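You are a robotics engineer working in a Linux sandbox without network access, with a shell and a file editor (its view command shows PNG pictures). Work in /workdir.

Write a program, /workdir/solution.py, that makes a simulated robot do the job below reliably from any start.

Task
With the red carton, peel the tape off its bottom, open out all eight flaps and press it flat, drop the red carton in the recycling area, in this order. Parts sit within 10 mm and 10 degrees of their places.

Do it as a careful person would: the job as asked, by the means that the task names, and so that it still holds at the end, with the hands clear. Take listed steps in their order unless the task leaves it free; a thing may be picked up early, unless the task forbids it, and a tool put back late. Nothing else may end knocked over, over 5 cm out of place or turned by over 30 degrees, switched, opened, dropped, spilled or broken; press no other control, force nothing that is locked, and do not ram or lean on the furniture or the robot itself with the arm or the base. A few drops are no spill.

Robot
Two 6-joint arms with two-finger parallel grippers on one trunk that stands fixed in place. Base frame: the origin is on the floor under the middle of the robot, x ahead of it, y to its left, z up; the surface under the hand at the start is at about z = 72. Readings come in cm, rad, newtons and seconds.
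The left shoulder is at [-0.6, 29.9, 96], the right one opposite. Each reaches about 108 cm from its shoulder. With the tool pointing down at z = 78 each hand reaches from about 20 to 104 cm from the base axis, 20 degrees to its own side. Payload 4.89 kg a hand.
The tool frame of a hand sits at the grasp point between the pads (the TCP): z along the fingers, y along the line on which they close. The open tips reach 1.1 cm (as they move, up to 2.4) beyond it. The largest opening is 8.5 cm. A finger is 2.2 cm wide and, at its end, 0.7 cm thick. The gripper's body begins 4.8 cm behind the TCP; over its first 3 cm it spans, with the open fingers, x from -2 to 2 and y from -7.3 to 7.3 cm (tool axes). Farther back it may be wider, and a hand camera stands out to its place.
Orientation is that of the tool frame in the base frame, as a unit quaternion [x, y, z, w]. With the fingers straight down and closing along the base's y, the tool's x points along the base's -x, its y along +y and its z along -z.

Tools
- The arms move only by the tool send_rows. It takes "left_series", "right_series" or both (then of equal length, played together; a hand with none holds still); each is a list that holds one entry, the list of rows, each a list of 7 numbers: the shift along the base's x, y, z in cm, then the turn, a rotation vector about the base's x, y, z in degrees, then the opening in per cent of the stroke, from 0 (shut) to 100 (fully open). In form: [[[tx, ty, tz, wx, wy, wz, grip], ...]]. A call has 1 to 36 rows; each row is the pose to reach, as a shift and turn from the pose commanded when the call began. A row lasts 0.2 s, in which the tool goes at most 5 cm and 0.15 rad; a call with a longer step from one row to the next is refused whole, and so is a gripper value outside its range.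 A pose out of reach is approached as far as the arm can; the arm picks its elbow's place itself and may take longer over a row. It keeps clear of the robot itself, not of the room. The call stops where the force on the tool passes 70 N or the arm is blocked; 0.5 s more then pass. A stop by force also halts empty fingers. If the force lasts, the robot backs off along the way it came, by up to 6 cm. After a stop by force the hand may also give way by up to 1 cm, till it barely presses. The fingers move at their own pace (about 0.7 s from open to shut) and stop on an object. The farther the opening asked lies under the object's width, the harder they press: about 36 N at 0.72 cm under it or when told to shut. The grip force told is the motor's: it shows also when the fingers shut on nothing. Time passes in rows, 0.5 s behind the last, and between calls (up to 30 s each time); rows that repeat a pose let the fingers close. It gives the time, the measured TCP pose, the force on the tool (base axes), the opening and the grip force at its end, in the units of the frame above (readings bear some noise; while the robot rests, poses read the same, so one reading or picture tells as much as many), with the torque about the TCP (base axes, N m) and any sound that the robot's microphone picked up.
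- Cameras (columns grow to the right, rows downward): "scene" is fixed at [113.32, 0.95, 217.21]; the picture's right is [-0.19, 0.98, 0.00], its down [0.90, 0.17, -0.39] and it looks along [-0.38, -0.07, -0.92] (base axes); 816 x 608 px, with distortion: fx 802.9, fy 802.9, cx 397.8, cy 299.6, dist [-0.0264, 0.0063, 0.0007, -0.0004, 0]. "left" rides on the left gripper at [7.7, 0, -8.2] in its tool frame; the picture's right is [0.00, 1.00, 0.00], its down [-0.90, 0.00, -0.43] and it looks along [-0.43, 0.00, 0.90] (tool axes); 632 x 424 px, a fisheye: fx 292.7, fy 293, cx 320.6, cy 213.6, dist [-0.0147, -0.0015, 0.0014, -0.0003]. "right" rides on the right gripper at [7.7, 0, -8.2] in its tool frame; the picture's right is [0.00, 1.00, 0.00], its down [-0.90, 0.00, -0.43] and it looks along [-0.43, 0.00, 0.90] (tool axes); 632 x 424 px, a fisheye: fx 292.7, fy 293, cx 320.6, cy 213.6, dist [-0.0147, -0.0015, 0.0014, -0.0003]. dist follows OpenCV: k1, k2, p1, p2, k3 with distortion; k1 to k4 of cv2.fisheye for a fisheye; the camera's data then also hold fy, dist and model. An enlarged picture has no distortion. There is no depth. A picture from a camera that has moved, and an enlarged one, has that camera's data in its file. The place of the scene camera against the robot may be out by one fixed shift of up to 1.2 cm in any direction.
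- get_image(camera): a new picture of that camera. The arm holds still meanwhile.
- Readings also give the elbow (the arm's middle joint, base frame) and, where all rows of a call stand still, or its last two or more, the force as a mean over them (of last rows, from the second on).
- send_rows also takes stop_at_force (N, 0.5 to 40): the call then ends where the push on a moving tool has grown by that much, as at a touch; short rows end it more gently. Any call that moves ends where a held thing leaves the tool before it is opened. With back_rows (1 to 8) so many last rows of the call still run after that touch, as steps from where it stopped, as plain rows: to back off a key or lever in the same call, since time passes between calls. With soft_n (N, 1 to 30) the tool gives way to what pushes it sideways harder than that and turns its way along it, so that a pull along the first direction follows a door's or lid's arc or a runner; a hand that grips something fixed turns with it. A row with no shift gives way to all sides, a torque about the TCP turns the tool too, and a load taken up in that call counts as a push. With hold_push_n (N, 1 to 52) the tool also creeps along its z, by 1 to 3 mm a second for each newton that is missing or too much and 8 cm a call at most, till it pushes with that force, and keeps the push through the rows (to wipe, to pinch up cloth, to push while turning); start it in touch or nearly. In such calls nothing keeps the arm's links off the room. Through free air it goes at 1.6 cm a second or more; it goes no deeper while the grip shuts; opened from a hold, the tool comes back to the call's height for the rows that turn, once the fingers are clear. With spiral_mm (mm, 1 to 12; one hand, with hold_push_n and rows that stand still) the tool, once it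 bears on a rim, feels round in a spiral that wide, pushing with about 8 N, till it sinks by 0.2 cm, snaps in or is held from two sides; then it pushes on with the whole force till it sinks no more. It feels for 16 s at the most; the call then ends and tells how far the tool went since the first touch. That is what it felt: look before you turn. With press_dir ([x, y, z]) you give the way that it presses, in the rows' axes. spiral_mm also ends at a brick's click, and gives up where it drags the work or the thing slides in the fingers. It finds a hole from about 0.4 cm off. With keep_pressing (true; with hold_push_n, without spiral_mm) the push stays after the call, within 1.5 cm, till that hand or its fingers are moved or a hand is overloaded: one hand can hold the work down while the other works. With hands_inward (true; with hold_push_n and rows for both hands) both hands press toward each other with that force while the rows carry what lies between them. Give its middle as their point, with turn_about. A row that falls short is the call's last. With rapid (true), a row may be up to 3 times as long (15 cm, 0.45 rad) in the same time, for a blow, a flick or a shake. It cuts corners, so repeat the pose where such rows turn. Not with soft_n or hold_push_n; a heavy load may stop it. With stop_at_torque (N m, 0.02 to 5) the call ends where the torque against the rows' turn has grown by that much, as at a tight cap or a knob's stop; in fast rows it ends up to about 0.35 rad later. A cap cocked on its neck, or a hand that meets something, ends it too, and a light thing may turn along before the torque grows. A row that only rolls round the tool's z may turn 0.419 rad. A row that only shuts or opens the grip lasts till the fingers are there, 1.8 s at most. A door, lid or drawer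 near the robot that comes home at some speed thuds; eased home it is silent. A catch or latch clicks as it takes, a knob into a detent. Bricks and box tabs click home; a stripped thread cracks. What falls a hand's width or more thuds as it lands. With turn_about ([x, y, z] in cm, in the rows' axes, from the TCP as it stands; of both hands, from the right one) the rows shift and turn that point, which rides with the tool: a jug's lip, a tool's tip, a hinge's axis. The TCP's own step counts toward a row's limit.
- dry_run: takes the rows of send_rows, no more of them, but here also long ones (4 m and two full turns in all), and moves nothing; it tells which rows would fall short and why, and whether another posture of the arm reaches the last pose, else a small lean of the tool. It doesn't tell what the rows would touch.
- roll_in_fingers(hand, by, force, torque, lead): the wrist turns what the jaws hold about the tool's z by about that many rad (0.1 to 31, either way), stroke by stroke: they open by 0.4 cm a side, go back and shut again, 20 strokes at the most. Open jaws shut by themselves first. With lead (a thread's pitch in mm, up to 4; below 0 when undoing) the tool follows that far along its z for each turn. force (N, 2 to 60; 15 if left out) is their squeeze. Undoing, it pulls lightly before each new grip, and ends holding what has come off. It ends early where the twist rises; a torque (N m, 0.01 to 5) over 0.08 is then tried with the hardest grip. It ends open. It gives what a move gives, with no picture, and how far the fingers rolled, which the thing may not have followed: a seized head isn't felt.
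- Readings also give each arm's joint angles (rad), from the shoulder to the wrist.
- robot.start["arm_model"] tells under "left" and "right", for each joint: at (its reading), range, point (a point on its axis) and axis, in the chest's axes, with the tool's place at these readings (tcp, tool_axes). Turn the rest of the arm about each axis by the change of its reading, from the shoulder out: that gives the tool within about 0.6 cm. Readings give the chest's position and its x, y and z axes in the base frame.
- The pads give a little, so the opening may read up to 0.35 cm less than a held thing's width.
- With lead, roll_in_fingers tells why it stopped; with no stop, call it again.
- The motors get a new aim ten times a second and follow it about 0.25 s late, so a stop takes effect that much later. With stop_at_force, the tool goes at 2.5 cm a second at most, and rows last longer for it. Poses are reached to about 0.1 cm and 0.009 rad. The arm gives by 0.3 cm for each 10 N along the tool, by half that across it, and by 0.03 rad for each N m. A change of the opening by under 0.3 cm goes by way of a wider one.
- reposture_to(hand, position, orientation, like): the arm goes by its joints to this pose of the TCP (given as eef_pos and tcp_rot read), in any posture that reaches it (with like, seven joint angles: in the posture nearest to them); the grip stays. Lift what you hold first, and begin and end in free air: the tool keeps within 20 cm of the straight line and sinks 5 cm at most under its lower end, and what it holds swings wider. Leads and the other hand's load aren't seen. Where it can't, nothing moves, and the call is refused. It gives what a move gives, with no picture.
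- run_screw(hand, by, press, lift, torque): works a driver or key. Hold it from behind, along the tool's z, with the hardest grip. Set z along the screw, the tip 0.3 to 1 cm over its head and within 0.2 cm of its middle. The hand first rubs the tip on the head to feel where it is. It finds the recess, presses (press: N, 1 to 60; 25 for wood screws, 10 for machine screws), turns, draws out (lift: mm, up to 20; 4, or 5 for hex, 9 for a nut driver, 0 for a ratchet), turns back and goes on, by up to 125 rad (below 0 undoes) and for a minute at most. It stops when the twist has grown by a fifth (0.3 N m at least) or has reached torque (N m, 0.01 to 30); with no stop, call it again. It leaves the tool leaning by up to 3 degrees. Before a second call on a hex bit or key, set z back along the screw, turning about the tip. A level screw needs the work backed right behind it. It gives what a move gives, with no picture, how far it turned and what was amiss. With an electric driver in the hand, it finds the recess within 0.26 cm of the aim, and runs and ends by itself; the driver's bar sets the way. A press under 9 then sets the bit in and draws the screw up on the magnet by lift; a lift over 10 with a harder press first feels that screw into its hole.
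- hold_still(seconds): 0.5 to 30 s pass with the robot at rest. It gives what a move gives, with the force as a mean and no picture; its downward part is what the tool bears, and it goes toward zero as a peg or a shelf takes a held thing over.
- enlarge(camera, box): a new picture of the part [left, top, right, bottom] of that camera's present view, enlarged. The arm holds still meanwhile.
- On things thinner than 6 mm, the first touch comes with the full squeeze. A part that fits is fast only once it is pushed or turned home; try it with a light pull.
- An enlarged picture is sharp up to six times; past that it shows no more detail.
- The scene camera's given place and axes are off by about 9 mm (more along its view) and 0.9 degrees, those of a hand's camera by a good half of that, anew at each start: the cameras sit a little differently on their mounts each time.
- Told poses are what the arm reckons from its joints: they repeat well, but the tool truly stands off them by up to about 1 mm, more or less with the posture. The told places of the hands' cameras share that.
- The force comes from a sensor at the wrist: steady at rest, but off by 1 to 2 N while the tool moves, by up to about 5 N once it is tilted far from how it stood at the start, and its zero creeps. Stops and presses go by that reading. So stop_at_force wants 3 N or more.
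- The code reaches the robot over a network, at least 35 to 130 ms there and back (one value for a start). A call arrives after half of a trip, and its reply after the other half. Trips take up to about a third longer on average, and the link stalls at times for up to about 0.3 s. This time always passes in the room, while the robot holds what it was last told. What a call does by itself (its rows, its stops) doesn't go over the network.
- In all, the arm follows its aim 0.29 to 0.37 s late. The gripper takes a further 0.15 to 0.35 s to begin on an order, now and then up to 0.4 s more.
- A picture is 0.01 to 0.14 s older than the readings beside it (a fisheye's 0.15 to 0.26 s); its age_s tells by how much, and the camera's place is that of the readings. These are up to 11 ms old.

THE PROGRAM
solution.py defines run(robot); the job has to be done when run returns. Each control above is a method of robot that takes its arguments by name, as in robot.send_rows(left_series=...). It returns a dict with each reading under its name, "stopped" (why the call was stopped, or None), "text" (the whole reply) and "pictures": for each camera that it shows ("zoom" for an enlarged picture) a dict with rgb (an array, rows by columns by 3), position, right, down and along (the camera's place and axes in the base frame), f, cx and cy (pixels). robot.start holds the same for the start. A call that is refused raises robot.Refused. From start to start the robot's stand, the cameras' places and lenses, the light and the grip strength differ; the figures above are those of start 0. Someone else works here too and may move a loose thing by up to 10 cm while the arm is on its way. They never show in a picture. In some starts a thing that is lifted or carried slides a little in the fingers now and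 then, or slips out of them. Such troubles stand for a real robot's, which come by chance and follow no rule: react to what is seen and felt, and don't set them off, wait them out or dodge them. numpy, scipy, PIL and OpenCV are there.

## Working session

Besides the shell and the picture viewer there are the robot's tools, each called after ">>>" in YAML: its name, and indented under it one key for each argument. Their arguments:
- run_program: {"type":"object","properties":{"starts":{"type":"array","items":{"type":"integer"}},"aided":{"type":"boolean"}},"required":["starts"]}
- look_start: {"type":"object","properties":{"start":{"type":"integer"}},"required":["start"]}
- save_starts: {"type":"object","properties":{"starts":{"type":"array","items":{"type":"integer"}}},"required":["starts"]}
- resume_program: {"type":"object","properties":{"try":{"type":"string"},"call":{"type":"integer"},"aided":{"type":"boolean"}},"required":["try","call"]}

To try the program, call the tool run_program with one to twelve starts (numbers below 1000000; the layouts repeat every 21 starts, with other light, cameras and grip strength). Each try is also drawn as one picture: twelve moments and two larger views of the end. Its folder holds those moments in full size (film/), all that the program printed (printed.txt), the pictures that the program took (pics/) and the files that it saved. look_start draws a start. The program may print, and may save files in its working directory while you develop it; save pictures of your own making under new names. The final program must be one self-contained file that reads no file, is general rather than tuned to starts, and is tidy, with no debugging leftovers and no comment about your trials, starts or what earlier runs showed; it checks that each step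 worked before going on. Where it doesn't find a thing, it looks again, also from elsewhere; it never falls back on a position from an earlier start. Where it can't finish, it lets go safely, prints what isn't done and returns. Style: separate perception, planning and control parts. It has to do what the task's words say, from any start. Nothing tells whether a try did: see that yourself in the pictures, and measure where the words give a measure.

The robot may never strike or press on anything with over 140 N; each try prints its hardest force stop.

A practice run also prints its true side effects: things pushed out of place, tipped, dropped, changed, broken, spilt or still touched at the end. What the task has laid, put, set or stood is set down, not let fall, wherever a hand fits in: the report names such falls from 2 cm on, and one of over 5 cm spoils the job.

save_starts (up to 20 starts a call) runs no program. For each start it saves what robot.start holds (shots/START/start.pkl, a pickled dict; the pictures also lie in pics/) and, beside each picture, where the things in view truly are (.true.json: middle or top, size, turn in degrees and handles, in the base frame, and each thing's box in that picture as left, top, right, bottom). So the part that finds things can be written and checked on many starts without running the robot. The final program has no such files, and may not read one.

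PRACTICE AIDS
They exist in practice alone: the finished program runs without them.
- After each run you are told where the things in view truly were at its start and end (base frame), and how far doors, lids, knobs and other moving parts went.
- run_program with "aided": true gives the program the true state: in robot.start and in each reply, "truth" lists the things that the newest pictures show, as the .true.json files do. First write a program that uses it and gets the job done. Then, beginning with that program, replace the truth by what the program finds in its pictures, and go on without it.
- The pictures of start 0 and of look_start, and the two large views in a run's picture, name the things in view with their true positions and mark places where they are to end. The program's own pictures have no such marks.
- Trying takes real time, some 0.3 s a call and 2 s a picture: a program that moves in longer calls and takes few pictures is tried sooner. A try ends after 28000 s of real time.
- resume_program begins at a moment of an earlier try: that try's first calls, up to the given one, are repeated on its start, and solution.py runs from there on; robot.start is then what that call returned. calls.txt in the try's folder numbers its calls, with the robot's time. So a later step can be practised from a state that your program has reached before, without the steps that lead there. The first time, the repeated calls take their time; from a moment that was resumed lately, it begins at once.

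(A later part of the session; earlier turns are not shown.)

```bash
cd /workdir/dev; wc -l src/*.py; cat build.sh; cat src/e_job.py
```

```text
  161 src/a_geometry.py
  296 src/b_perception.py
  346 src/c_planning.py
  152 src/d_control.py
  362 src/e_job.py
 1317 total
#!/bin/bash
# usage: build.sh [extra dev files]
cd /workdir/dev; cat src/a_geometry.py src/b_perception.py src/c_planning.py src/d_control.py src/e_job.py "$@" > ../solution.py


# =================================================================== job

UPRIGHT = Carton(0, 0, 0)
GOOD_FIT = 0.76
OPEN_FLAP = 0.35
HOLDING_FORCE = 48
TAPE_HELD = 0.015       # the least opening of fingers that have the tape between them


def near(carton, goal, distance, angle):
    return (np.hypot(carton.x - goal.x, carton.y - goal.y) <= distance
            and abs(wrap(carton.heading - goal.heading)) <= angle)


class Job:
    """The steps of the task, each with its own checks and second tries."""

    def __init__(self, robot):
        self.hands = Hands(robot)
        self.table = self.carton = self.wall_print = self.unloaded = None
        self.bottom = dict.fromkeys(BOTTOM_FLAPS, 90.0)

    # ---- looking

    def see(self, cameras, shapes, flaps):
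        """The carton in pictures from where the cameras now are; None if they don't show it well."""
        photos = [self.hands.photo(camera) for camera in cameras]
        carton, fit = track_carton(photos, self.carton, flaps) if self.carton else (None, 0.0)
        if fit < GOOD_FIT and shapes:
            carton, fit = search_carton(photos, shapes, flaps)
        return carton if fit >= GOOD_FIT else None

    def locate(self, shapes, flaps=TOP_FLAPS):
        """Look at the carton from above with both hands, from elsewhere if need be."""
        target = self.carton.middle if self.carton else None
        for attempt in range(3):
            if target is None or attempt:
                spot = red_spot([self.hands.photo(camera) for camera in ("right", "left", "scene")], 8.0)
                target = self.table.nook + vec(10, -10, 0) if spot is None else spot
            target = vec(target[0], target[1], TABLE_Z + 8)
            self.hands.travel(**{hand: overview(self.table, hand, target, attempt) for hand in ARM_BASES})
            carton = self.see(("left", "right"), shapes, flaps)
            if carton:
                self.carton = carton
                return carton
        raise Setback("the red carton was not found")

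    def still_there(self, cameras=("left", "right")):
        """A last look before touching the carton."""
        carton = self.see(cameras, (), ())
        return carton is not None and near(carton, self.carton, 1.8, 5)

    def survey(self):
        for attempt in range(3):
            self.hands.travel(left=table_view(attempt), right=Tool(vec(50, -35, 115), aimed(0), SHUT))
            self.table = find_table(self.hands.photo("left"))
            if self.table:
                return self.hands.set_grip("right", SHUT)
        raise Setback("the table with the recycling area was not found")

    # ---- laying the carton on its side

    def pinned(self):
        return self.hands.force("left")[2] > HOLDING_FORCE / 2

    def secure(self):
        """Have the carton lie on its side at the work place, pinned by the left hand."""
        goal = work_place(self.table).bent(self.bottom)
        for _ in range(7):
            if self.pinned():
                return
            carton = self.locate((UPRIGHT, goal))
            if not carton.lying:
                self.tip_over(goal)
            elif not near(carton, goal, 2.5, 4):
                self.slide("right", goal)
            else:
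                self.hold_down()
        require(self.pinned(), "the carton could not be laid on its side")

    def tip_over(self, goal):
        hands, carton = self.hands, self.carton
        straddle = flap_straddle(carton)
        hands.travel(right=shifted(straddle, -10 * straddle.axes[:, 2]))
        if not self.still_there():
            return
        blocked = hands.feel("right", straddle, 8, 0.5)
        if not blocked and self.still_there(("left",)):
            closing = flap_closing(carton)
            hands.move("right", closing)
            if 0.1 < hands.clamp("right", closing[-1]) < 0.8:
                if not any(hands.attempt("right", way, 3.0) for way in laying_down(carton, goal, self.table)):
                    self.carton = replace(goal, flaps={**carton.flaps, "top left": -15.0})
        hands.set_grip("right", OPEN)
        hands.lift_off("right", 8)

    def slide(self, hand, goal):
        """Shift and turn the lying or flat carton under two fingertips."""
        hands, carton = self.hands, self.carton
        start, end = sliding(carton, hand), sliding(goal, hand)
        hands.travel(**{hand: shifted(start, 12 * UP)})
        if not self.still_there():
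            return
        if abs(hands.land(hand, start, 12)) < 1.5:
            end = shifted(end, UP * (hands.position(hand)[2] - end.position[2]))
            hands.attempt(hand, [end], 1.0, 2.0, hold_push_n=12)
            self.carton = replace(carton, x=goal.x, y=goal.y, heading=goal.heading)
        hands.lift_off(hand)

    def hold_down(self):
        hands, contact = self.hands, holding(self.carton)
        hands.travel(left=shifted(contact, 7 * UP), right=overview(self.table, "right", self.carton.middle, 2))
        if self.still_there() and abs(hands.land("left", contact, HOLDING_FORCE, 10, keep_pressing=True)) > 1.0:
            hands.lift_off("left")

    # ---- the tape

    def square_up(self):
        """Feel for the bottom and the back wall, to know the carton's place to a millimetre or two."""
        hands = self.hands
        for end in (-1, 1, 0):
            contact, normal = probing(self.carton, end)
            outside = shifted(contact, 4 * normal + 4 * UP)
            if end == -1:
                hands.travel(right=outside)
            elif end == 0:
                hands.move("right", [shifted(hands.aim["right"], self.carton.axes @ vec(5, 5, 0)), outside])
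            hands.move("right", [shifted(contact, 2.8 * normal)])
            if not hands.feel("right", shifted(contact, -2.8 * normal), 4, 0.12):
                hands.lift_off("left")
                raise Setback("the carton was not felt where it was seen")
            gap = np.dot(hands.position("right") - contact.position, normal)
            self.carton = self.carton.moved(normal * gap / (1 + abs(end)), np.degrees(end * gap / PROBE_SPAN))
            hands.move("right", [shifted(hands.aim["right"], 3 * normal)])
        self.wall_print = WallPrint(hands.photo("left"), self.carton)

    def follow(self):
        """The carton can turn under the hand that pins it, whose camera then shows by how much."""
        self.carton = self.wall_print.follow(self.hands.photo("left"), self.carton)

    def pinch_tab(self):
        hands = self.hands
        slide, closing, pinch = tab_scoop(self.carton)
        hands.move("right", tab_approach(self.carton))
        self.unloaded = hands.force("right")
        hands.move("right", slide[:1], 1.0)
        hands.move("right", slide[1:] + closing, 0.4)
        if hands.clamp("right", pinch) < TAPE_HELD:
            hands.move("right", closing[::-1] + slide[::-1] + tab_approach(self.carton)[::-1], 1.0)
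            raise Setback("the tape's loose end was missed")
        self.follow()

    def tape_pull(self):
        """The force of the hand on the tape, along the carton's u and w."""
        return ((self.unloaded - self.hands.force("right")) @ self.carton.axes)[[0, 2]]

    def pull_tape(self, goal, step):
        """Returns whether the fingers still have the tape."""
        for _ in range(4):
            stop = self.hands.attempt("right", [goal] * 2, step)
            held = self.hands.width("right") > TAPE_HELD
            if not (stop and held):
                return held
        raise Setback(f"the pull on the tape was stopped: {stop}")

    def retake_tape(self, start, goal):
        """Pinch the tape again after a slip; returns whether the fingers have it."""
        hands = self.hands
        hands.move("right", [hands.aim["right"]._replace(grip=start.grip), start], 2.0)
        hands.feel("right", goal, 5, 0.3)
        return hands.clamp("right", hands.aim["right"]) > TAPE_HELD

    def peel_corner(self):
        angle, radius = 0, TAB_ROOT + 0.1
        for _ in range(45):
            if self.pull_tape(round_the_corner(self.carton, angle, radius), 0.5):
                # Keep the tape just taut, whatever its true length to the corner.
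                across, along = (self.tape_pull() @ sin_cos(angle + side) for side in (90, 0))
                wanted = 6 if angle < 20 else np.clip(across / 2, 2, 6)
                radius += np.clip((wanted - along) / 45, -0.2, 0.2)
                angle += 5 if angle < 20 else 10
            else:
                self.follow()
                angle, radius = max(angle - 40, 0), TAB_ROOT + 0.1
                require(self.retake_tape(*retaking_at_corner(self.carton, angle)), "the tape slipped away")
            if angle > 190:
                return
        raise Setback("the tape keeps slipping from the fingers")

    def peel_bottom(self):
        peeled, length = 0.0, TAB_ROOT
        for _ in range(25):
            peeled, length = peeled + 3, length + 3
            if self.pull_tape(off_the_bottom(self.carton, peeled, length), 0.6):
                if peeled > LENGTH + 2 and np.linalg.norm(self.tape_pull()) < 5:
                    return self.put_tape_aside()
                require(peeled < LENGTH + 8, "the tape did not come off")
            else:
                peeled, length = np.clip(peeled - 4, 0, LENGTH - 4), RETAKE_LENGTH
                if not self.retake_tape(*retaking_at_bottom(self.carton, peeled)):
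                    return require(peeled == LENGTH - 4, "the tape slipped away")
        raise Setback("the tape keeps slipping from the fingers")

    def peel_tape(self):
        self.secure()
        self.square_up()
        self.pinch_tab()
        self.peel_corner()
        self.peel_bottom()

    def put_tape_aside(self):
        hands, spot = self.hands, tape_spot(self.table)
        tool = hands.aim["right"]
        over = tool._replace(position=vec(spot[0], spot[1], tool.position[2]))
        hands.attempt("right", [over, over._replace(position=spot + 3.8 * UP)])
        hands.attempt("right", [over._replace(position=spot + 2.2 * UP)], 0.2, stop_at_force=3)
        hands.set_grip("right", 45)
        hands.lift_off("right", 12)

    # ---- the flaps

    def is_open(self, name):
        """Look through the carton at one of its bottom flaps."""
        self.follow()
        self.hands.move("right", [mouth_view(self.carton)])
        opened = flap_openness(self.hands.photo("right"), self.carton, name) > OPEN_FLAP
        self.bottom[name] = 0.0 if opened else 90.0
        self.carton = self.carton.bent(self.bottom)
        return opened

    def open_flap(self, name):
        hands = self.hands
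        for attempt in range(5):
            if name in ("bottom left", "bottom right"):
                approach, entry, sweep = side_flap_stroke(self.carton, name, attempt)
                hands.move("right", approach)
                hands.move("right", entry, 0.4)
            else:
                entry, sweep = end_flap_stroke(self.carton, name, attempt)
                hands.move("right", entry, 2.0)
            hands.move("right", sweep, 2.5)
            if self.is_open(name):
                return
        raise Setback(f"the {name} flap did not open")

    def open_bottom(self):
        self.secure()
        self.hands.travel(right=mouth_view(self.carton))
        for name in ("bottom left", "bottom right", "bottom front", "bottom back"):
            if not self.is_open(name):
                self.open_flap(name)

    # ---- flattening

    def fold_flat(self):
        self.secure(folding_place)
        hands, carton = self.hands, self.carton
        hands.travel(right=overview(self.table, "right", carton.middle, 2))
        hands.push("left", 12)
        hands.attempt("left", folding(carton, hands.aim["left"]), stop_at_force=36)
        hands.lift_off("left", 8)
        flat = flat_place(carton.at(FLAT_LENGTH - 3, 0, HEIGHT / 2), carton.heading)
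        self.carton = flat.bent({"top front": -45.0})
        require(self.locate((self.carton, carton), ("top front",)).shear, "the carton did not fold")

    def press_flat(self):
        """Lay out the top flaps and press all over, feeling that the carton is down to two layers."""
        hands = self.hands
        carton = self.locate((self.carton,), ("top front",))
        way = smoothing(carton)
        hands.travel(right=way[0])
        hands.move("right", way[1:])
        for u, w in pressing_spots(carton, self.table):
            contact = on_flat(carton, u, w, FLAT_THICKNESS)
            require(hands.land("right", contact, 25) < 0.8, "the carton does not lie flat")
            hands.lift_off("right")
        self.carton = carton.bent({"top front": 0.0})

    # ---- putting it away

    def bring(self, hand, goal, distance, angle):
        """Slide the flat carton till it lies at the goal."""
        for _ in range(5):
            if near(self.locate((goal,), ()), goal, distance, angle):
                return
            self.slide(hand, goal)
        raise Setback("the flat carton could not be slid into place")

    def carry(self, goal):
        """Take the flat carton by its edge and set it down at the goal; returns whether it got there."""
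        hands, grip = self.hands, edge_grip(self.carton)
        ready = shifted(grip, -6 * grip.axes[:, 2])
        above = shifted(edge_grip(self.carton, 45), vec(0, 3, 35))
        hands.travel(left=Tool(above.position + vec(0, 2, 4), aimed(0), SHUT))
        hands.set_grip("left", SHUT)
        hands.reposture("left", above, LEVEL_POSTURE)
        try:
            hands.move("left", [shifted(ready, 14 * UP), ready], swing=5)
            arrived = (self.still_there(("right",)) and not hands.feel("left", grip, 6, 0.4)
                       and self.take_across(grip, edge_grip(goal)))
        finally:
            hands.set_grip("left", OPEN)
            away = leaving_edge(hands.aim["left"])
            hands.move("left", away, swing=4)
            hands.reposture("left", Tool(vec(48, away[-1].position[1], SAFE_Z), aimed(0), OPEN), USUAL_POSTURE)
        if arrived:
            self.carton = goal
        return arrived

    def take_across(self, start, end):
        hands = self.hands
        hands.move("left", [start._replace(grip=45), start._replace(grip=30)])
        hands.clamp("left", start)
        for tool, height, step in ((start, 4, 1.0), (end, 4, 1.5), (end, 0.1, 0.7)):
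            if not 0.4 < hands.width("left") < 1.2:
                return False
            hands.attempt("left", [shifted(tool, height * UP)._replace(grip=SHUT)], step, 3.0)
        return np.linalg.norm(hands.position("left") - end.position) < 2

    def put_away(self):
        for _ in range(3):
            self.bring("right", pick_up_place(self.table), 2.0, 5)
            if self.carry(set_down_place(self.table)):
                return

    def push_home(self):
        """The edge that the hand held still overhangs: slide the carton wholly into the area."""
        self.bring("left", final_place(self.table), 1.5, 4)

    # ---- the whole

    def persist(self, step):
        """Run a step, and again after a setback; returns whether it was done."""
        for _ in range(4):
            try:
                step()
                return True
            except (Setback, self.hands.robot.Refused) as trouble:
                print(f"Setback in {step.__name__}: {trouble}")
                self.hands.withdraw("right")
                if not self.pinned():
                    self.hands.withdraw("left")
        return False


def run(robot):
    job = Job(robot)
    steps = {"finding the table": job.survey,
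             "peeling the tape off": job.peel_tape,
             "opening the bottom flaps": job.open_bottom,
             "folding the carton": job.fold_flat,
             "pressing it flat": job.press_flat,
             "carrying it to the recycling area": job.put_away,
             "placing it wholly inside that area": job.push_home}
    for index, step in enumerate(steps.values()):
        if not job.persist(step):
            job.hands.withdraw("left")
            print("Not done:", "; ".join(list(steps)[index:]))
            return
    print("The red carton lies flat in the recycling area.")
```

```bash
cd /workdir/dev; cat src/a_geometry.py src/c_planning.py
```

```text
"""Untape, open, flatten and put away the red carton.

Lengths are in cm and angles in degrees. The file has five parts: geometry,
perception, planning, control, and the job that ties them together.
"""
from collections import namedtuple
from dataclasses import dataclass, field, replace

import cv2
import numpy as np
from scipy.spatial.transform import Rotation

# ============================================================== geometry

TABLE_Z = 72.0
UP = np.array([0.0, 0.0, 1.0])


def vec(*values):
    return np.array(values, float)


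def unit(v):
    return np.asarray(v, float) / np.linalg.norm(v)


def sin_cos(angle):
    return vec(np.sin(np.radians(angle)), np.cos(np.radians(angle)))


def level(heading):
    """The level unit vector with this heading."""
    s, c = sin_cos(heading)
    return vec(c, s, 0)


def heading_of(v):
    return float(np.degrees(np.arctan2(v[1], v[0])))


def wrap(angle):
    return (angle + 180) % 360 - 180


def turn(axis, angle):
    return Rotation.from_rotvec(unit(axis) * np.radians(angle)).as_matrix()


def frame(z, x):
    """Axes (as columns) with the given z, and x as near as can be to the given one."""
    z = unit(z)
    x = unit(x - np.dot(x, z) * z)
    return np.column_stack([x, np.cross(z, x), z])


# The carton's own axes: u runs from its front wall to its back wall, v from its
# right wall to its left wall and w from its bottom to its top.
LENGTH, WIDTH, HEIGHT = 26.5, 19.0, 17.6
BOARD = 0.3
SIDE = WIDTH / 2 + BOARD / 2
BACK_FACE = LENGTH + BOARD / 2      # u of the back wall's outer face
TOP_FACE = SIDE + BOARD / 2         # v of the wall that is uppermost when the carton lies
FLAP = 9.5
FLAT_SHEAR = 88.5
FLAT_LENGTH = LENGTH + WIDTH

WALLS = ("front", "right", "back", "left")
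TOP_FLAPS = tuple("top " + wall for wall in WALLS)
BOTTOM_FLAPS = tuple("bottom " + wall for wall in WALLS)
# A flap is shut at 90, in line with its wall at 0 and bent outward below 0.
SHUT_CARTON = {**dict.fromkeys(TOP_FLAPS, 0.0), **dict.fromkeys(BOTTOM_FLAPS, 90.0)}


@dataclass(frozen=True)
class Carton:
    """The carton on the table: upright, or lying on its right wall.

    x, y is the middle of its footprint and heading is that of its u axis.
    """
    x: float
    y: float
    heading: float
    lying: bool = False
    shear: float = 0.0
    flaps: dict = field(default_factory=lambda: dict(SHUT_CARTON))
    floor: float = TABLE_Z

    @property
    def middle(self):
        return vec(self.x, self.y, self.floor)

    @property
    def axes(self):
        u = level(self.heading)
        if self.lying:
            return np.column_stack([u, UP, np.cross(u, UP)])
        return np.column_stack([u, np.cross(UP, u), UP])

    @property
    def origin(self):
        if not self.lying:
            return self.middle - self.axes @ vec(LENGTH / 2, 0, 0)
        length = LENGTH + WIDTH * sin_cos(self.shear)[0]
        return self.middle - self.axes @ vec(length / 2, -SIDE - BOARD / 2, HEIGHT / 2)

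    def at(self, u, v, w):
        return self.origin + self.axes @ vec(u, v, w)

    def local(self, point):
        return (point - self.origin) @ self.axes

    def moved(self, shift=(0, 0), spin=0.0):
        return replace(self, x=self.x + shift[0], y=self.y + shift[1], heading=self.heading + spin)

    def bent(self, flaps):
        return replace(self, flaps={**self.flaps, **flaps})

    def wall_lines(self):
        """Each wall's two ends in the u, v plane, in anticlockwise order."""
        right_front, right_back = vec(0, -SIDE), vec(LENGTH, -SIDE)
        across = 2 * SIDE * sin_cos(self.shear)
        corners = (right_front + across, right_front, right_back, right_back + across)
        return {wall: (corners[i], corners[(i + 1) % 4]) for i, wall in enumerate(WALLS)}

    def patch(self, name, along=(0.0, 1.0), out=(0.0, 1.0)):
        """A rectangle of a wall or flap, given in fractions of it, in the carton's axes.

        Its corners run anticlockwise when it is seen from its printed side.
        """
        end, _, wall = name.rpartition(" ")
        first, last = (vec(*point, 0) for point in self.wall_lines()[wall])
        if end:
            s, c = sin_cos(self.flaps[name])
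            sign = 1 if end == "top" else -1
            reach = FLAP * (s * np.cross(UP, unit(last - first)) + sign * c * UP)
            base = UP * (HEIGHT / 2 + sign * (HEIGHT / 2 - BOARD))
        else:
            sign, reach, base = 1, UP * (HEIGHT - 2 * BOARD), UP * BOARD
        corners = [(along[0], out[0]), (along[1], out[0]), (along[1], out[1]), (along[0], out[1])]
        return np.array([first + a * (last - first) + base + b * reach for a, b in corners[::sign]])


@dataclass(frozen=True)
class Table:
    """The grey table, known by its near left corner, and the bench in front of its right part."""
    corner: np.ndarray

    @property
    def nook(self):
        """Where the bench's end meets the table; to the left of it the floor is open."""
        return self.corner + vec(0.5, -46.5, 0)

    @property
    def recycling_area(self):
        """The middle of the table's free end, under the sign."""
        return self.corner + vec(29, -27.5, 0)

    def bears(self, point, margin=2.0):
        on_table = point[0] > self.corner[0] + margin and point[1] < self.corner[1] - margin
        on_bench = point[0] > self.nook[0] - 20 + margin and point[1] < self.nook[1] - margin
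        return on_table or on_bench


# ============================================================== planning

Tool = namedtuple("Tool", "position axes grip")
OPEN, SHUT = 100.0, 0.0
HALF_STROKE = 4.27
SHUT_TIP, OPEN_TIP = 2.35, 1.1      # how far the fingertips reach beyond the TCP
PAD, HALF_FINGER = 0.7, 1.1         # a fingertip's thickness and half its width
CAMERA = vec(7.7, 0, -8.2)
ARM_BASES = {"left": vec(6, 42, 0), "right": vec(6, -42, 0)}
SAFE_Z = TABLE_Z + 38
HIGH_REACH = 76.0       # how far an arm reaches with ease at the safe height
NEAR_REACH = 60.5       # nearer work than this cramps the right arm's elbow

FLAT_THICKNESS = 0.9
TAB_ROOT = 4.5                      # the tape is stuck this far up the back wall; its end is loose
TAB_ANGLE = 70.0                    # the loose end is pinched at this angle to the wall
RETAKE_LENGTH = 3.0                 # a tape that has slipped is taken again this far from the carton
PROBE_SPAN = 22.5                   # the bottom is felt at two places this far apart


def aimed(heading, pitch=90.0):
    """Tool axes with the fingers pointing this way, closing level, and the camera underneath."""
    s, c = sin_cos(pitch)
    return frame(c * level(heading) - s * UP, -s * level(heading) - c * UP)


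def with_point(offset, point, axes, grip):
    """The tool pose that brings a point of the hand, given in tool axes, to a place."""
    return Tool(point - axes @ offset, axes, grip)


def shifted(tool, shift):
    return tool._replace(position=tool.position + shift)


def overhead(hand, tool):
    """The pose raised to the safe height, and drawn in to where the arm reaches up there."""
    out = (tool.position - ARM_BASES[hand]) * vec(1, 1, 0)
    excess = max(np.linalg.norm(out) - HIGH_REACH, 0)
    return shifted(tool, UP * max(SAFE_Z - tool.position[2], 0) - excess * unit(out))


def eased(count):
    return (1 - np.cos(np.linspace(0, np.pi, count + 1)[1:])) / 2


# ---- places

def work_place(table):
    """Lying across the nook, with the bottom toward the right arm and room to fold over."""
    x, y, _ = table.nook + vec(9, -11, 0)
    return Carton(max(x, ARM_BASES["right"][0] + NEAR_REACH), y, 137.0, lying=True)


def flat_place(grip_edge, heading):
    """The flat carton with the middle of its back edge at this point."""
    x, y, _ = grip_edge - level(heading) * FLAT_LENGTH / 2
    return Carton(x, y, heading, True, FLAT_SHEAR, dict.fromkeys(SHUT_CARTON, 0.0))


def pick_up_place(table):
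    """Over the nook, where a finger can get under the flat carton."""
    return flat_place(table.nook + vec(-7, 7.5, 0), 132.0)


def set_down_place(table):
    """In the recycling area, with just the gripped edge still over the floor."""
    return flat_place(vec(table.nook[0] - 6.0, table.recycling_area[1], 0), 180.0)


def final_place(table):
    return flat_place(table.recycling_area - vec(FLAT_LENGTH / 2, 0, 0), 180.0)


# ---- looking

def looking(eye, target):
    """The camera at the eye, with the target well clear of the fingers."""
    offset = target - eye
    pitch = np.degrees(np.arctan2(-offset[2], np.hypot(*offset[:2]))) + 15
    return with_point(CAMERA, eye, aimed(heading_of(offset), pitch), OPEN)


def table_view(attempt):
    """Near the table's free corner, from where both of its edges stand against the floor."""
    eye = vec(50, 21, TABLE_Z + 44) + attempt * vec(2, -8, 4)
    return with_point(CAMERA, eye, aimed(10.0 * attempt), OPEN)


def overview(table, hand, target, attempt=0):
    eye = table.nook + (vec(-14, 26, 50) if hand == "left" else vec(-6, -26, 52))
    return looking(eye + attempt * vec(-5, -3, 3), target)


def mouth_view(carton):
    """Looking through the lying carton from its bottom end."""
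    return Tool(carton.at(11, 10, -14), aimed(carton.heading - 100, 47), OPEN)


# ---- laying the carton on its side

GRIP_DEPTH = 5.4        # from the top left flap's hinge to the TCP
HANG_CLEARANCE = 2.0


def flap_grip_axes(carton):
    """Fingers down, leaning outward in the flap's plane if the carton is far away."""
    reach = carton.middle - ARM_BASES["right"]
    lean = np.clip((np.hypot(*reach[:2]) - 74) * 1.5, 0, 15) * np.dot(unit(reach[:2]), carton.axes[:2, 0])
    return aimed(carton.heading, 90 - lean)


def flap_straddle(carton):
    """The open fingers on either side of the top left flap."""
    v = SIDE - 5.5 * sin_cos(carton.flaps["top left"])[0]
    place = carton.at(LENGTH / 2, v, HEIGHT - BOARD + GRIP_DEPTH)
    return Tool(place, flap_grip_axes(carton), OPEN)


def flap_closing(carton):
    """The fingers close and stand the flap straight up as they do."""
    start = flap_straddle(carton)
    shift = carton.axes[:, 1] * (SIDE - carton.local(start.position)[1])
    return [shifted(start, shift * k)._replace(grip=OPEN - 85 * k) for k in np.linspace(0, 1, 8)[1:]]


def laying_down(carton, goal, table):
    """Three stretches: lift till the carton hangs, turn it well away from the other cartons, and lower it.

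    Hung from one top edge it touches down on the opposite bottom edge and tips about that.
    """
    diagonal = np.hypot(SIDE + TOP_FACE, HEIGHT - BOARD)
    hang = diagonal + GRIP_DEPTH + HANG_CLEARANCE
    axes, top_side = flap_grip_axes(carton), goal.axes[:, 2]
    start = flap_closing(carton)[-1].position
    hung = carton.at(LENGTH / 2, 8, hang)
    free = table.nook + vec(0, -12, hang)
    over = goal.middle - top_side * HEIGHT / 2 + UP * hang
    spin = wrap(goal.heading - carton.heading)
    lift = [Tool(start + (hung - start) * vec(k * k, k * k, k), axes, SHUT) for k in eased(10)]
    way = [hung + (free - hung) * k for k in eased(12)] + [free] * 15
    way += [free + (over - free) * k for k in eased(9)]
    turns = np.r_[eased(32), np.ones(4)] * spin
    swing = [Tool(place, turn(UP, angle) @ axes, SHUT) for place, angle in zip(way, turns)]
    tip = [shifted(swing[-1], -UP * drop * HANG_CLEARANCE) for drop in (0.5, 0.85, 1.0)]
    for angle in np.linspace(0, np.degrees(np.arcsin((HEIGHT - BOARD) / diagonal)), 12)[1:]:
        s, c = sin_cos(angle)
        tip.append(shifted(tip[2], diagonal * (s * top_side + (c - 1) * UP)))
    return lift, swing, tip


def holding(carton):
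    """The left fingertips on the lying carton's upper wall."""
    return with_point(vec(0, 0, SHUT_TIP), carton.at(20, TOP_FACE, 10), aimed(carton.heading + 90), SHUT)


# ---- the tape

def probing(carton, end):
    """A corner of the shut fingertips on a face, and that face's normal.

    The face is the bottom at its front end (-1) or its back end (1), or the back wall (0).
    """
    if end:
        point = carton.at((LENGTH + end * PROBE_SPAN) / 2, -3.5, 0)
        normal, heading, side = -carton.axes[:, 2], -115, 1
    else:
        point = carton.at(BACK_FACE, 5.5, 3.5)
        normal, heading, side = carton.axes[:, 0], -160, -1
    corner = vec(-HALF_FINGER, side * PAD, SHUT_TIP)
    return with_point(corner, point, aimed(carton.heading + heading, 50), SHUT), normal


def at_tab(carton, w, gap, grip):
    """The finger next to the back wall at this height on it, and this far off it."""
    s, c = sin_cos(TAB_ANGLE)
    tab, across, v = vec(s, 0, c), vec(c, 0, -s), vec(0, 1, 0)
    steep, slant = sin_cos(60)
    axes = carton.axes @ frame(-slant * tab - steep * v, steep * tab - slant * v)
    pad = vec(BACK_FACE + gap + PAD * c, -1.2, w) + across * HALF_STROKE * grip / OPEN
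    return with_point(vec(-HALF_FINGER, 0, SHUT_TIP), carton.at(*pad), axes, grip)


def tab_approach(carton):
    """Round the corner with the tab between the fingers."""
    return [shifted(at_tab(carton, 0, 5, 45), 6 * UP), at_tab(carton, TAB_ROOT + 3.1, 4, 45)]


def tab_scoop(carton):
    """To the wall, along it under the tab, and closing slowly while that finger stays in place."""
    slide = [at_tab(carton, TAB_ROOT + w, 0.1, 45) for w in (3.1, 0.6)]
    closing = [at_tab(carton, TAB_ROOT + 0.55, 0.1, grip) for grip in np.repeat(np.arange(41, 8, -4), 2)]
    return slide, closing, at_tab(carton, TAB_ROOT + 0.12, 0.1, SHUT)


def pulling(carton, root, angle):
    """The pinched tab with its root at (u, w), pointing this way (0 is along w, 90 along u)."""
    pinch = tab_scoop(carton)[2]
    spin = turn(UP, angle - TAB_ANGLE)
    lever = pinch.position - carton.at(BACK_FACE, 0, TAB_ROOT)
    return Tool(carton.at(root[0], 0, root[1]) + spin @ lever, spin @ pinch.axes, SHUT)


def swung_root(angle, radius):
    """The tab's root, with the piece on the back wall swung by this angle about the bottom edge."""
    return vec(BACK_FACE, -0.1) + radius * sin_cos(angle)


def round_the_corner(carton, angle, radius):
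    """The tab is held askew to the pull, so that a pad bears part of the load and not friction alone."""
    return pulling(carton, swung_root(angle, radius), np.interp(angle, (0, 50, 190), (120, 145, 150)))


def off_the_bottom(carton, peeled, length, tab=150):
    """This much of the tape pulled off the bottom, a little past square, held this far from there."""
    angle = np.interp(peeled, (0, 10), (190, 201))
    return pulling(carton, vec(LENGTH - peeled, -0.4) + length * sin_cos(angle), tab)


def retaking_at_corner(carton, angle):
    """From beyond the tab's end to its root, with the tab between the fingers."""
    root, tab = swung_root(angle, TAB_ROOT + 0.1), np.interp(angle, (0, 60), (85, 145))
    return [pulling(carton, root + out * sin_cos(tab), tab)._replace(grip=50.0) for out in (3.5, 0)]


def retaking_at_bottom(carton, peeled):
    """From above onto the freed tape, near to where it is still stuck."""
    tool = off_the_bottom(carton, peeled, RETAKE_LENGTH, 190)._replace(grip=OPEN)
    return [shifted(tool, 6 * UP), tool]


def tape_spot(table):
    """On the bench, far enough along for the strip to trail clear of the work."""
    return vec(table.nook[0] - 11, ARM_BASES["right"][1] - 50, TABLE_Z)


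# ---- the bottom flaps

def behind_flap(carton, point, slant, pitch):
    """The leading corner of one open finger at a point, the hand coming from the back wall's side."""
    corner = vec(-HALF_FINGER, HALF_STROKE, OPEN_TIP)
    return with_point(corner, carton.at(*point), aimed(carton.heading + 180 + slant, pitch), OPEN)


def side_flap_stroke(carton, name, attempt):
    """Approach, entry and sweep for a side flap.

    Freed of the tape the flap stands ajar, so a finger fits in behind its end.
    """
    upper = name == "bottom left"
    v, pitch = (0.9, 40) if upper else (-0.7, 46)
    w = (-0.2, 0.15, -0.55, 0.5, -0.9)[attempt]
    above = behind_flap(carton, (30, 21, -4), 28, 50)
    approach = [shifted(mouth_view(carton), 10 * UP), above]
    approach += [behind_flap(carton, point, 28, pitch) for point in ((30, 8, -3), (29, v, -1.5))]
    entry = [behind_flap(carton, point, slant, pitch) for point, slant in (
        ((27.2, v, w), 28), ((26.0, v, w), 28), ((25.5, 1.1 * v, w - 0.55), 28), ((24.6, 1.5 * v, -1.8), 24))]
    sweep = []
    for angle in np.linspace(70, -60, 14) if upper else np.linspace(70, -4, 9):
        s, c = sin_cos(angle)
        slant = np.interp(angle, (30, 70), (10, 20))
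        if upper:
            sweep.append(behind_flap(carton, (24, SIDE - 1.9 - 6.8 * s, 0.2 - 6.8 * c), slant, pitch))
        else:
            point = (23.5, -SIDE + 6.8 * s + 1.6 * c, 0.2 - 6.8 * c)
            sweep.append(behind_flap(carton, point, slant, np.interp(angle, (30, 70), (62, 50))))
    clear = shifted(sweep[-1], carton.axes @ (vec(6, -1, -1) if upper else vec(6, 4, 1)))
    return approach, entry, sweep + [clear] + approach[1::-1]


def end_flap_stroke(carton, name, attempt):
    """Entry and sweep for an end flap: one open finger goes in between the two and draws it out.

    The hand slants so that its other finger stays outside, even if the flap was pushed in.
    """
    sign = 1 if name == "bottom back" else -1
    finger = vec(0, -sign * HALF_STROKE, OPEN_TIP)
    deeper = (0, 0.8, -0.8, 1.6, 0)[attempt]

    def at(inward, v, w, slant=35):
        point = carton.at(LENGTH / 2 + sign * (LENGTH / 2 - inward), v, w + deeper)
        return with_point(finger, point, aimed(carton.heading - 90 + sign * slant, 36), OPEN)

    def behind(angle):
        radius, v, slant = (np.interp(angle, (40, 80, 122), values)
                            for values in ((7.5, 8.3, 8.8), (-2.5, -4, -4), (35, 55, 55)))
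        s, c = sin_cos(angle)
        return at(radius * s, v, 0.5 - radius * c, slant)

    entry = [at(17, 0, -9), at(13.5, -3, -3, 39), at(9.6, -4, 5.4, 42), behind(122)]
    return entry, [behind(angle) for angle in np.linspace(112, -30, 17)] + [behind(15), at(13.2, 0, -10)]


# ---- folding, pressing and carrying

def folding(carton, start):
    """The fingertips drag the upper wall over toward the back wall, till it falls."""
    return [shifted(start, carton.axes @ (WIDTH * vec(s, c - 1, 0)))
            for s, c in map(sin_cos, np.linspace(0, 50, 21)[1:])]


def on_flat(carton, u, w, height):
    point = carton.at(u, height - TOP_FACE, w)
    return with_point(vec(0, 0, SHUT_TIP), point, aimed(carton.heading - 90), SHUT)


def smoothing(carton):
    """From over the front wall out along its top flap, which springs up when the carton falls."""
    way = [on_flat(carton, 12, 12, 16), on_flat(carton, 12, 16, 7)]
    return way + [on_flat(carton, 12, 16 + 6.5 * c, 2 + 6.5 * s) for s, c in map(sin_cos, (70, 55, 40, 25))]


def pressing_spots(carton, table):
    """(u, w) on the top flaps, the walls and the bottom flaps, where the table bears them."""
    spots = ((12, 22.5), (23, 22), (26, 8.8), (8, 8.8), (12, -5), (24, -5))
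    return [(u, w) for u, w in spots if table.bears(carton.at(u, 0, w))]


def sliding(carton, hand):
    """Both open fingertips on the carton's upper face, where they can shift and turn it."""
    height = FLAT_THICKNESS if carton.shear else 2 * TOP_FACE
    if hand == "right":
        point, heading = carton.middle, carton.heading - 90
    else:
        point, heading = carton.middle + carton.axes @ vec(10, 0, -3), carton.heading - 180
    return with_point(vec(0, 0, OPEN_TIP), point + UP * height, aimed(heading), OPEN)


def edge_grip(carton, pitch=0.0):
    """The left fingers over and under the flat carton's back edge."""
    axes = aimed(carton.heading - 180, pitch)
    return Tool(carton.at(FLAT_LENGTH - 1.8, 0.7 - TOP_FACE, HEIGHT / 2), turn(axes[:, 2], -90) @ axes, 60.0)


def leaving_edge(tool):
    """The open hand tilts till its lower finger is out from under the edge, and rises."""
    forward = tool.axes[:, 2]
    tilted = Tool(tool.position - 3 * forward + UP, turn(np.cross(UP, forward), 45) @ tool.axes, OPEN)
    return [tilted, shifted(tilted, 12 * UP), shifted(tilted, vec(0, -3, 33))]


# Joint angles of the left arm: wrist turned over for a level hand, and as usual.
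LEVEL_POSTURE = (15, 10, 0, 120, 0, -60, -90)
USUAL_POSTURE = (0, 10, 0, 80, 90, 90, 0)
```

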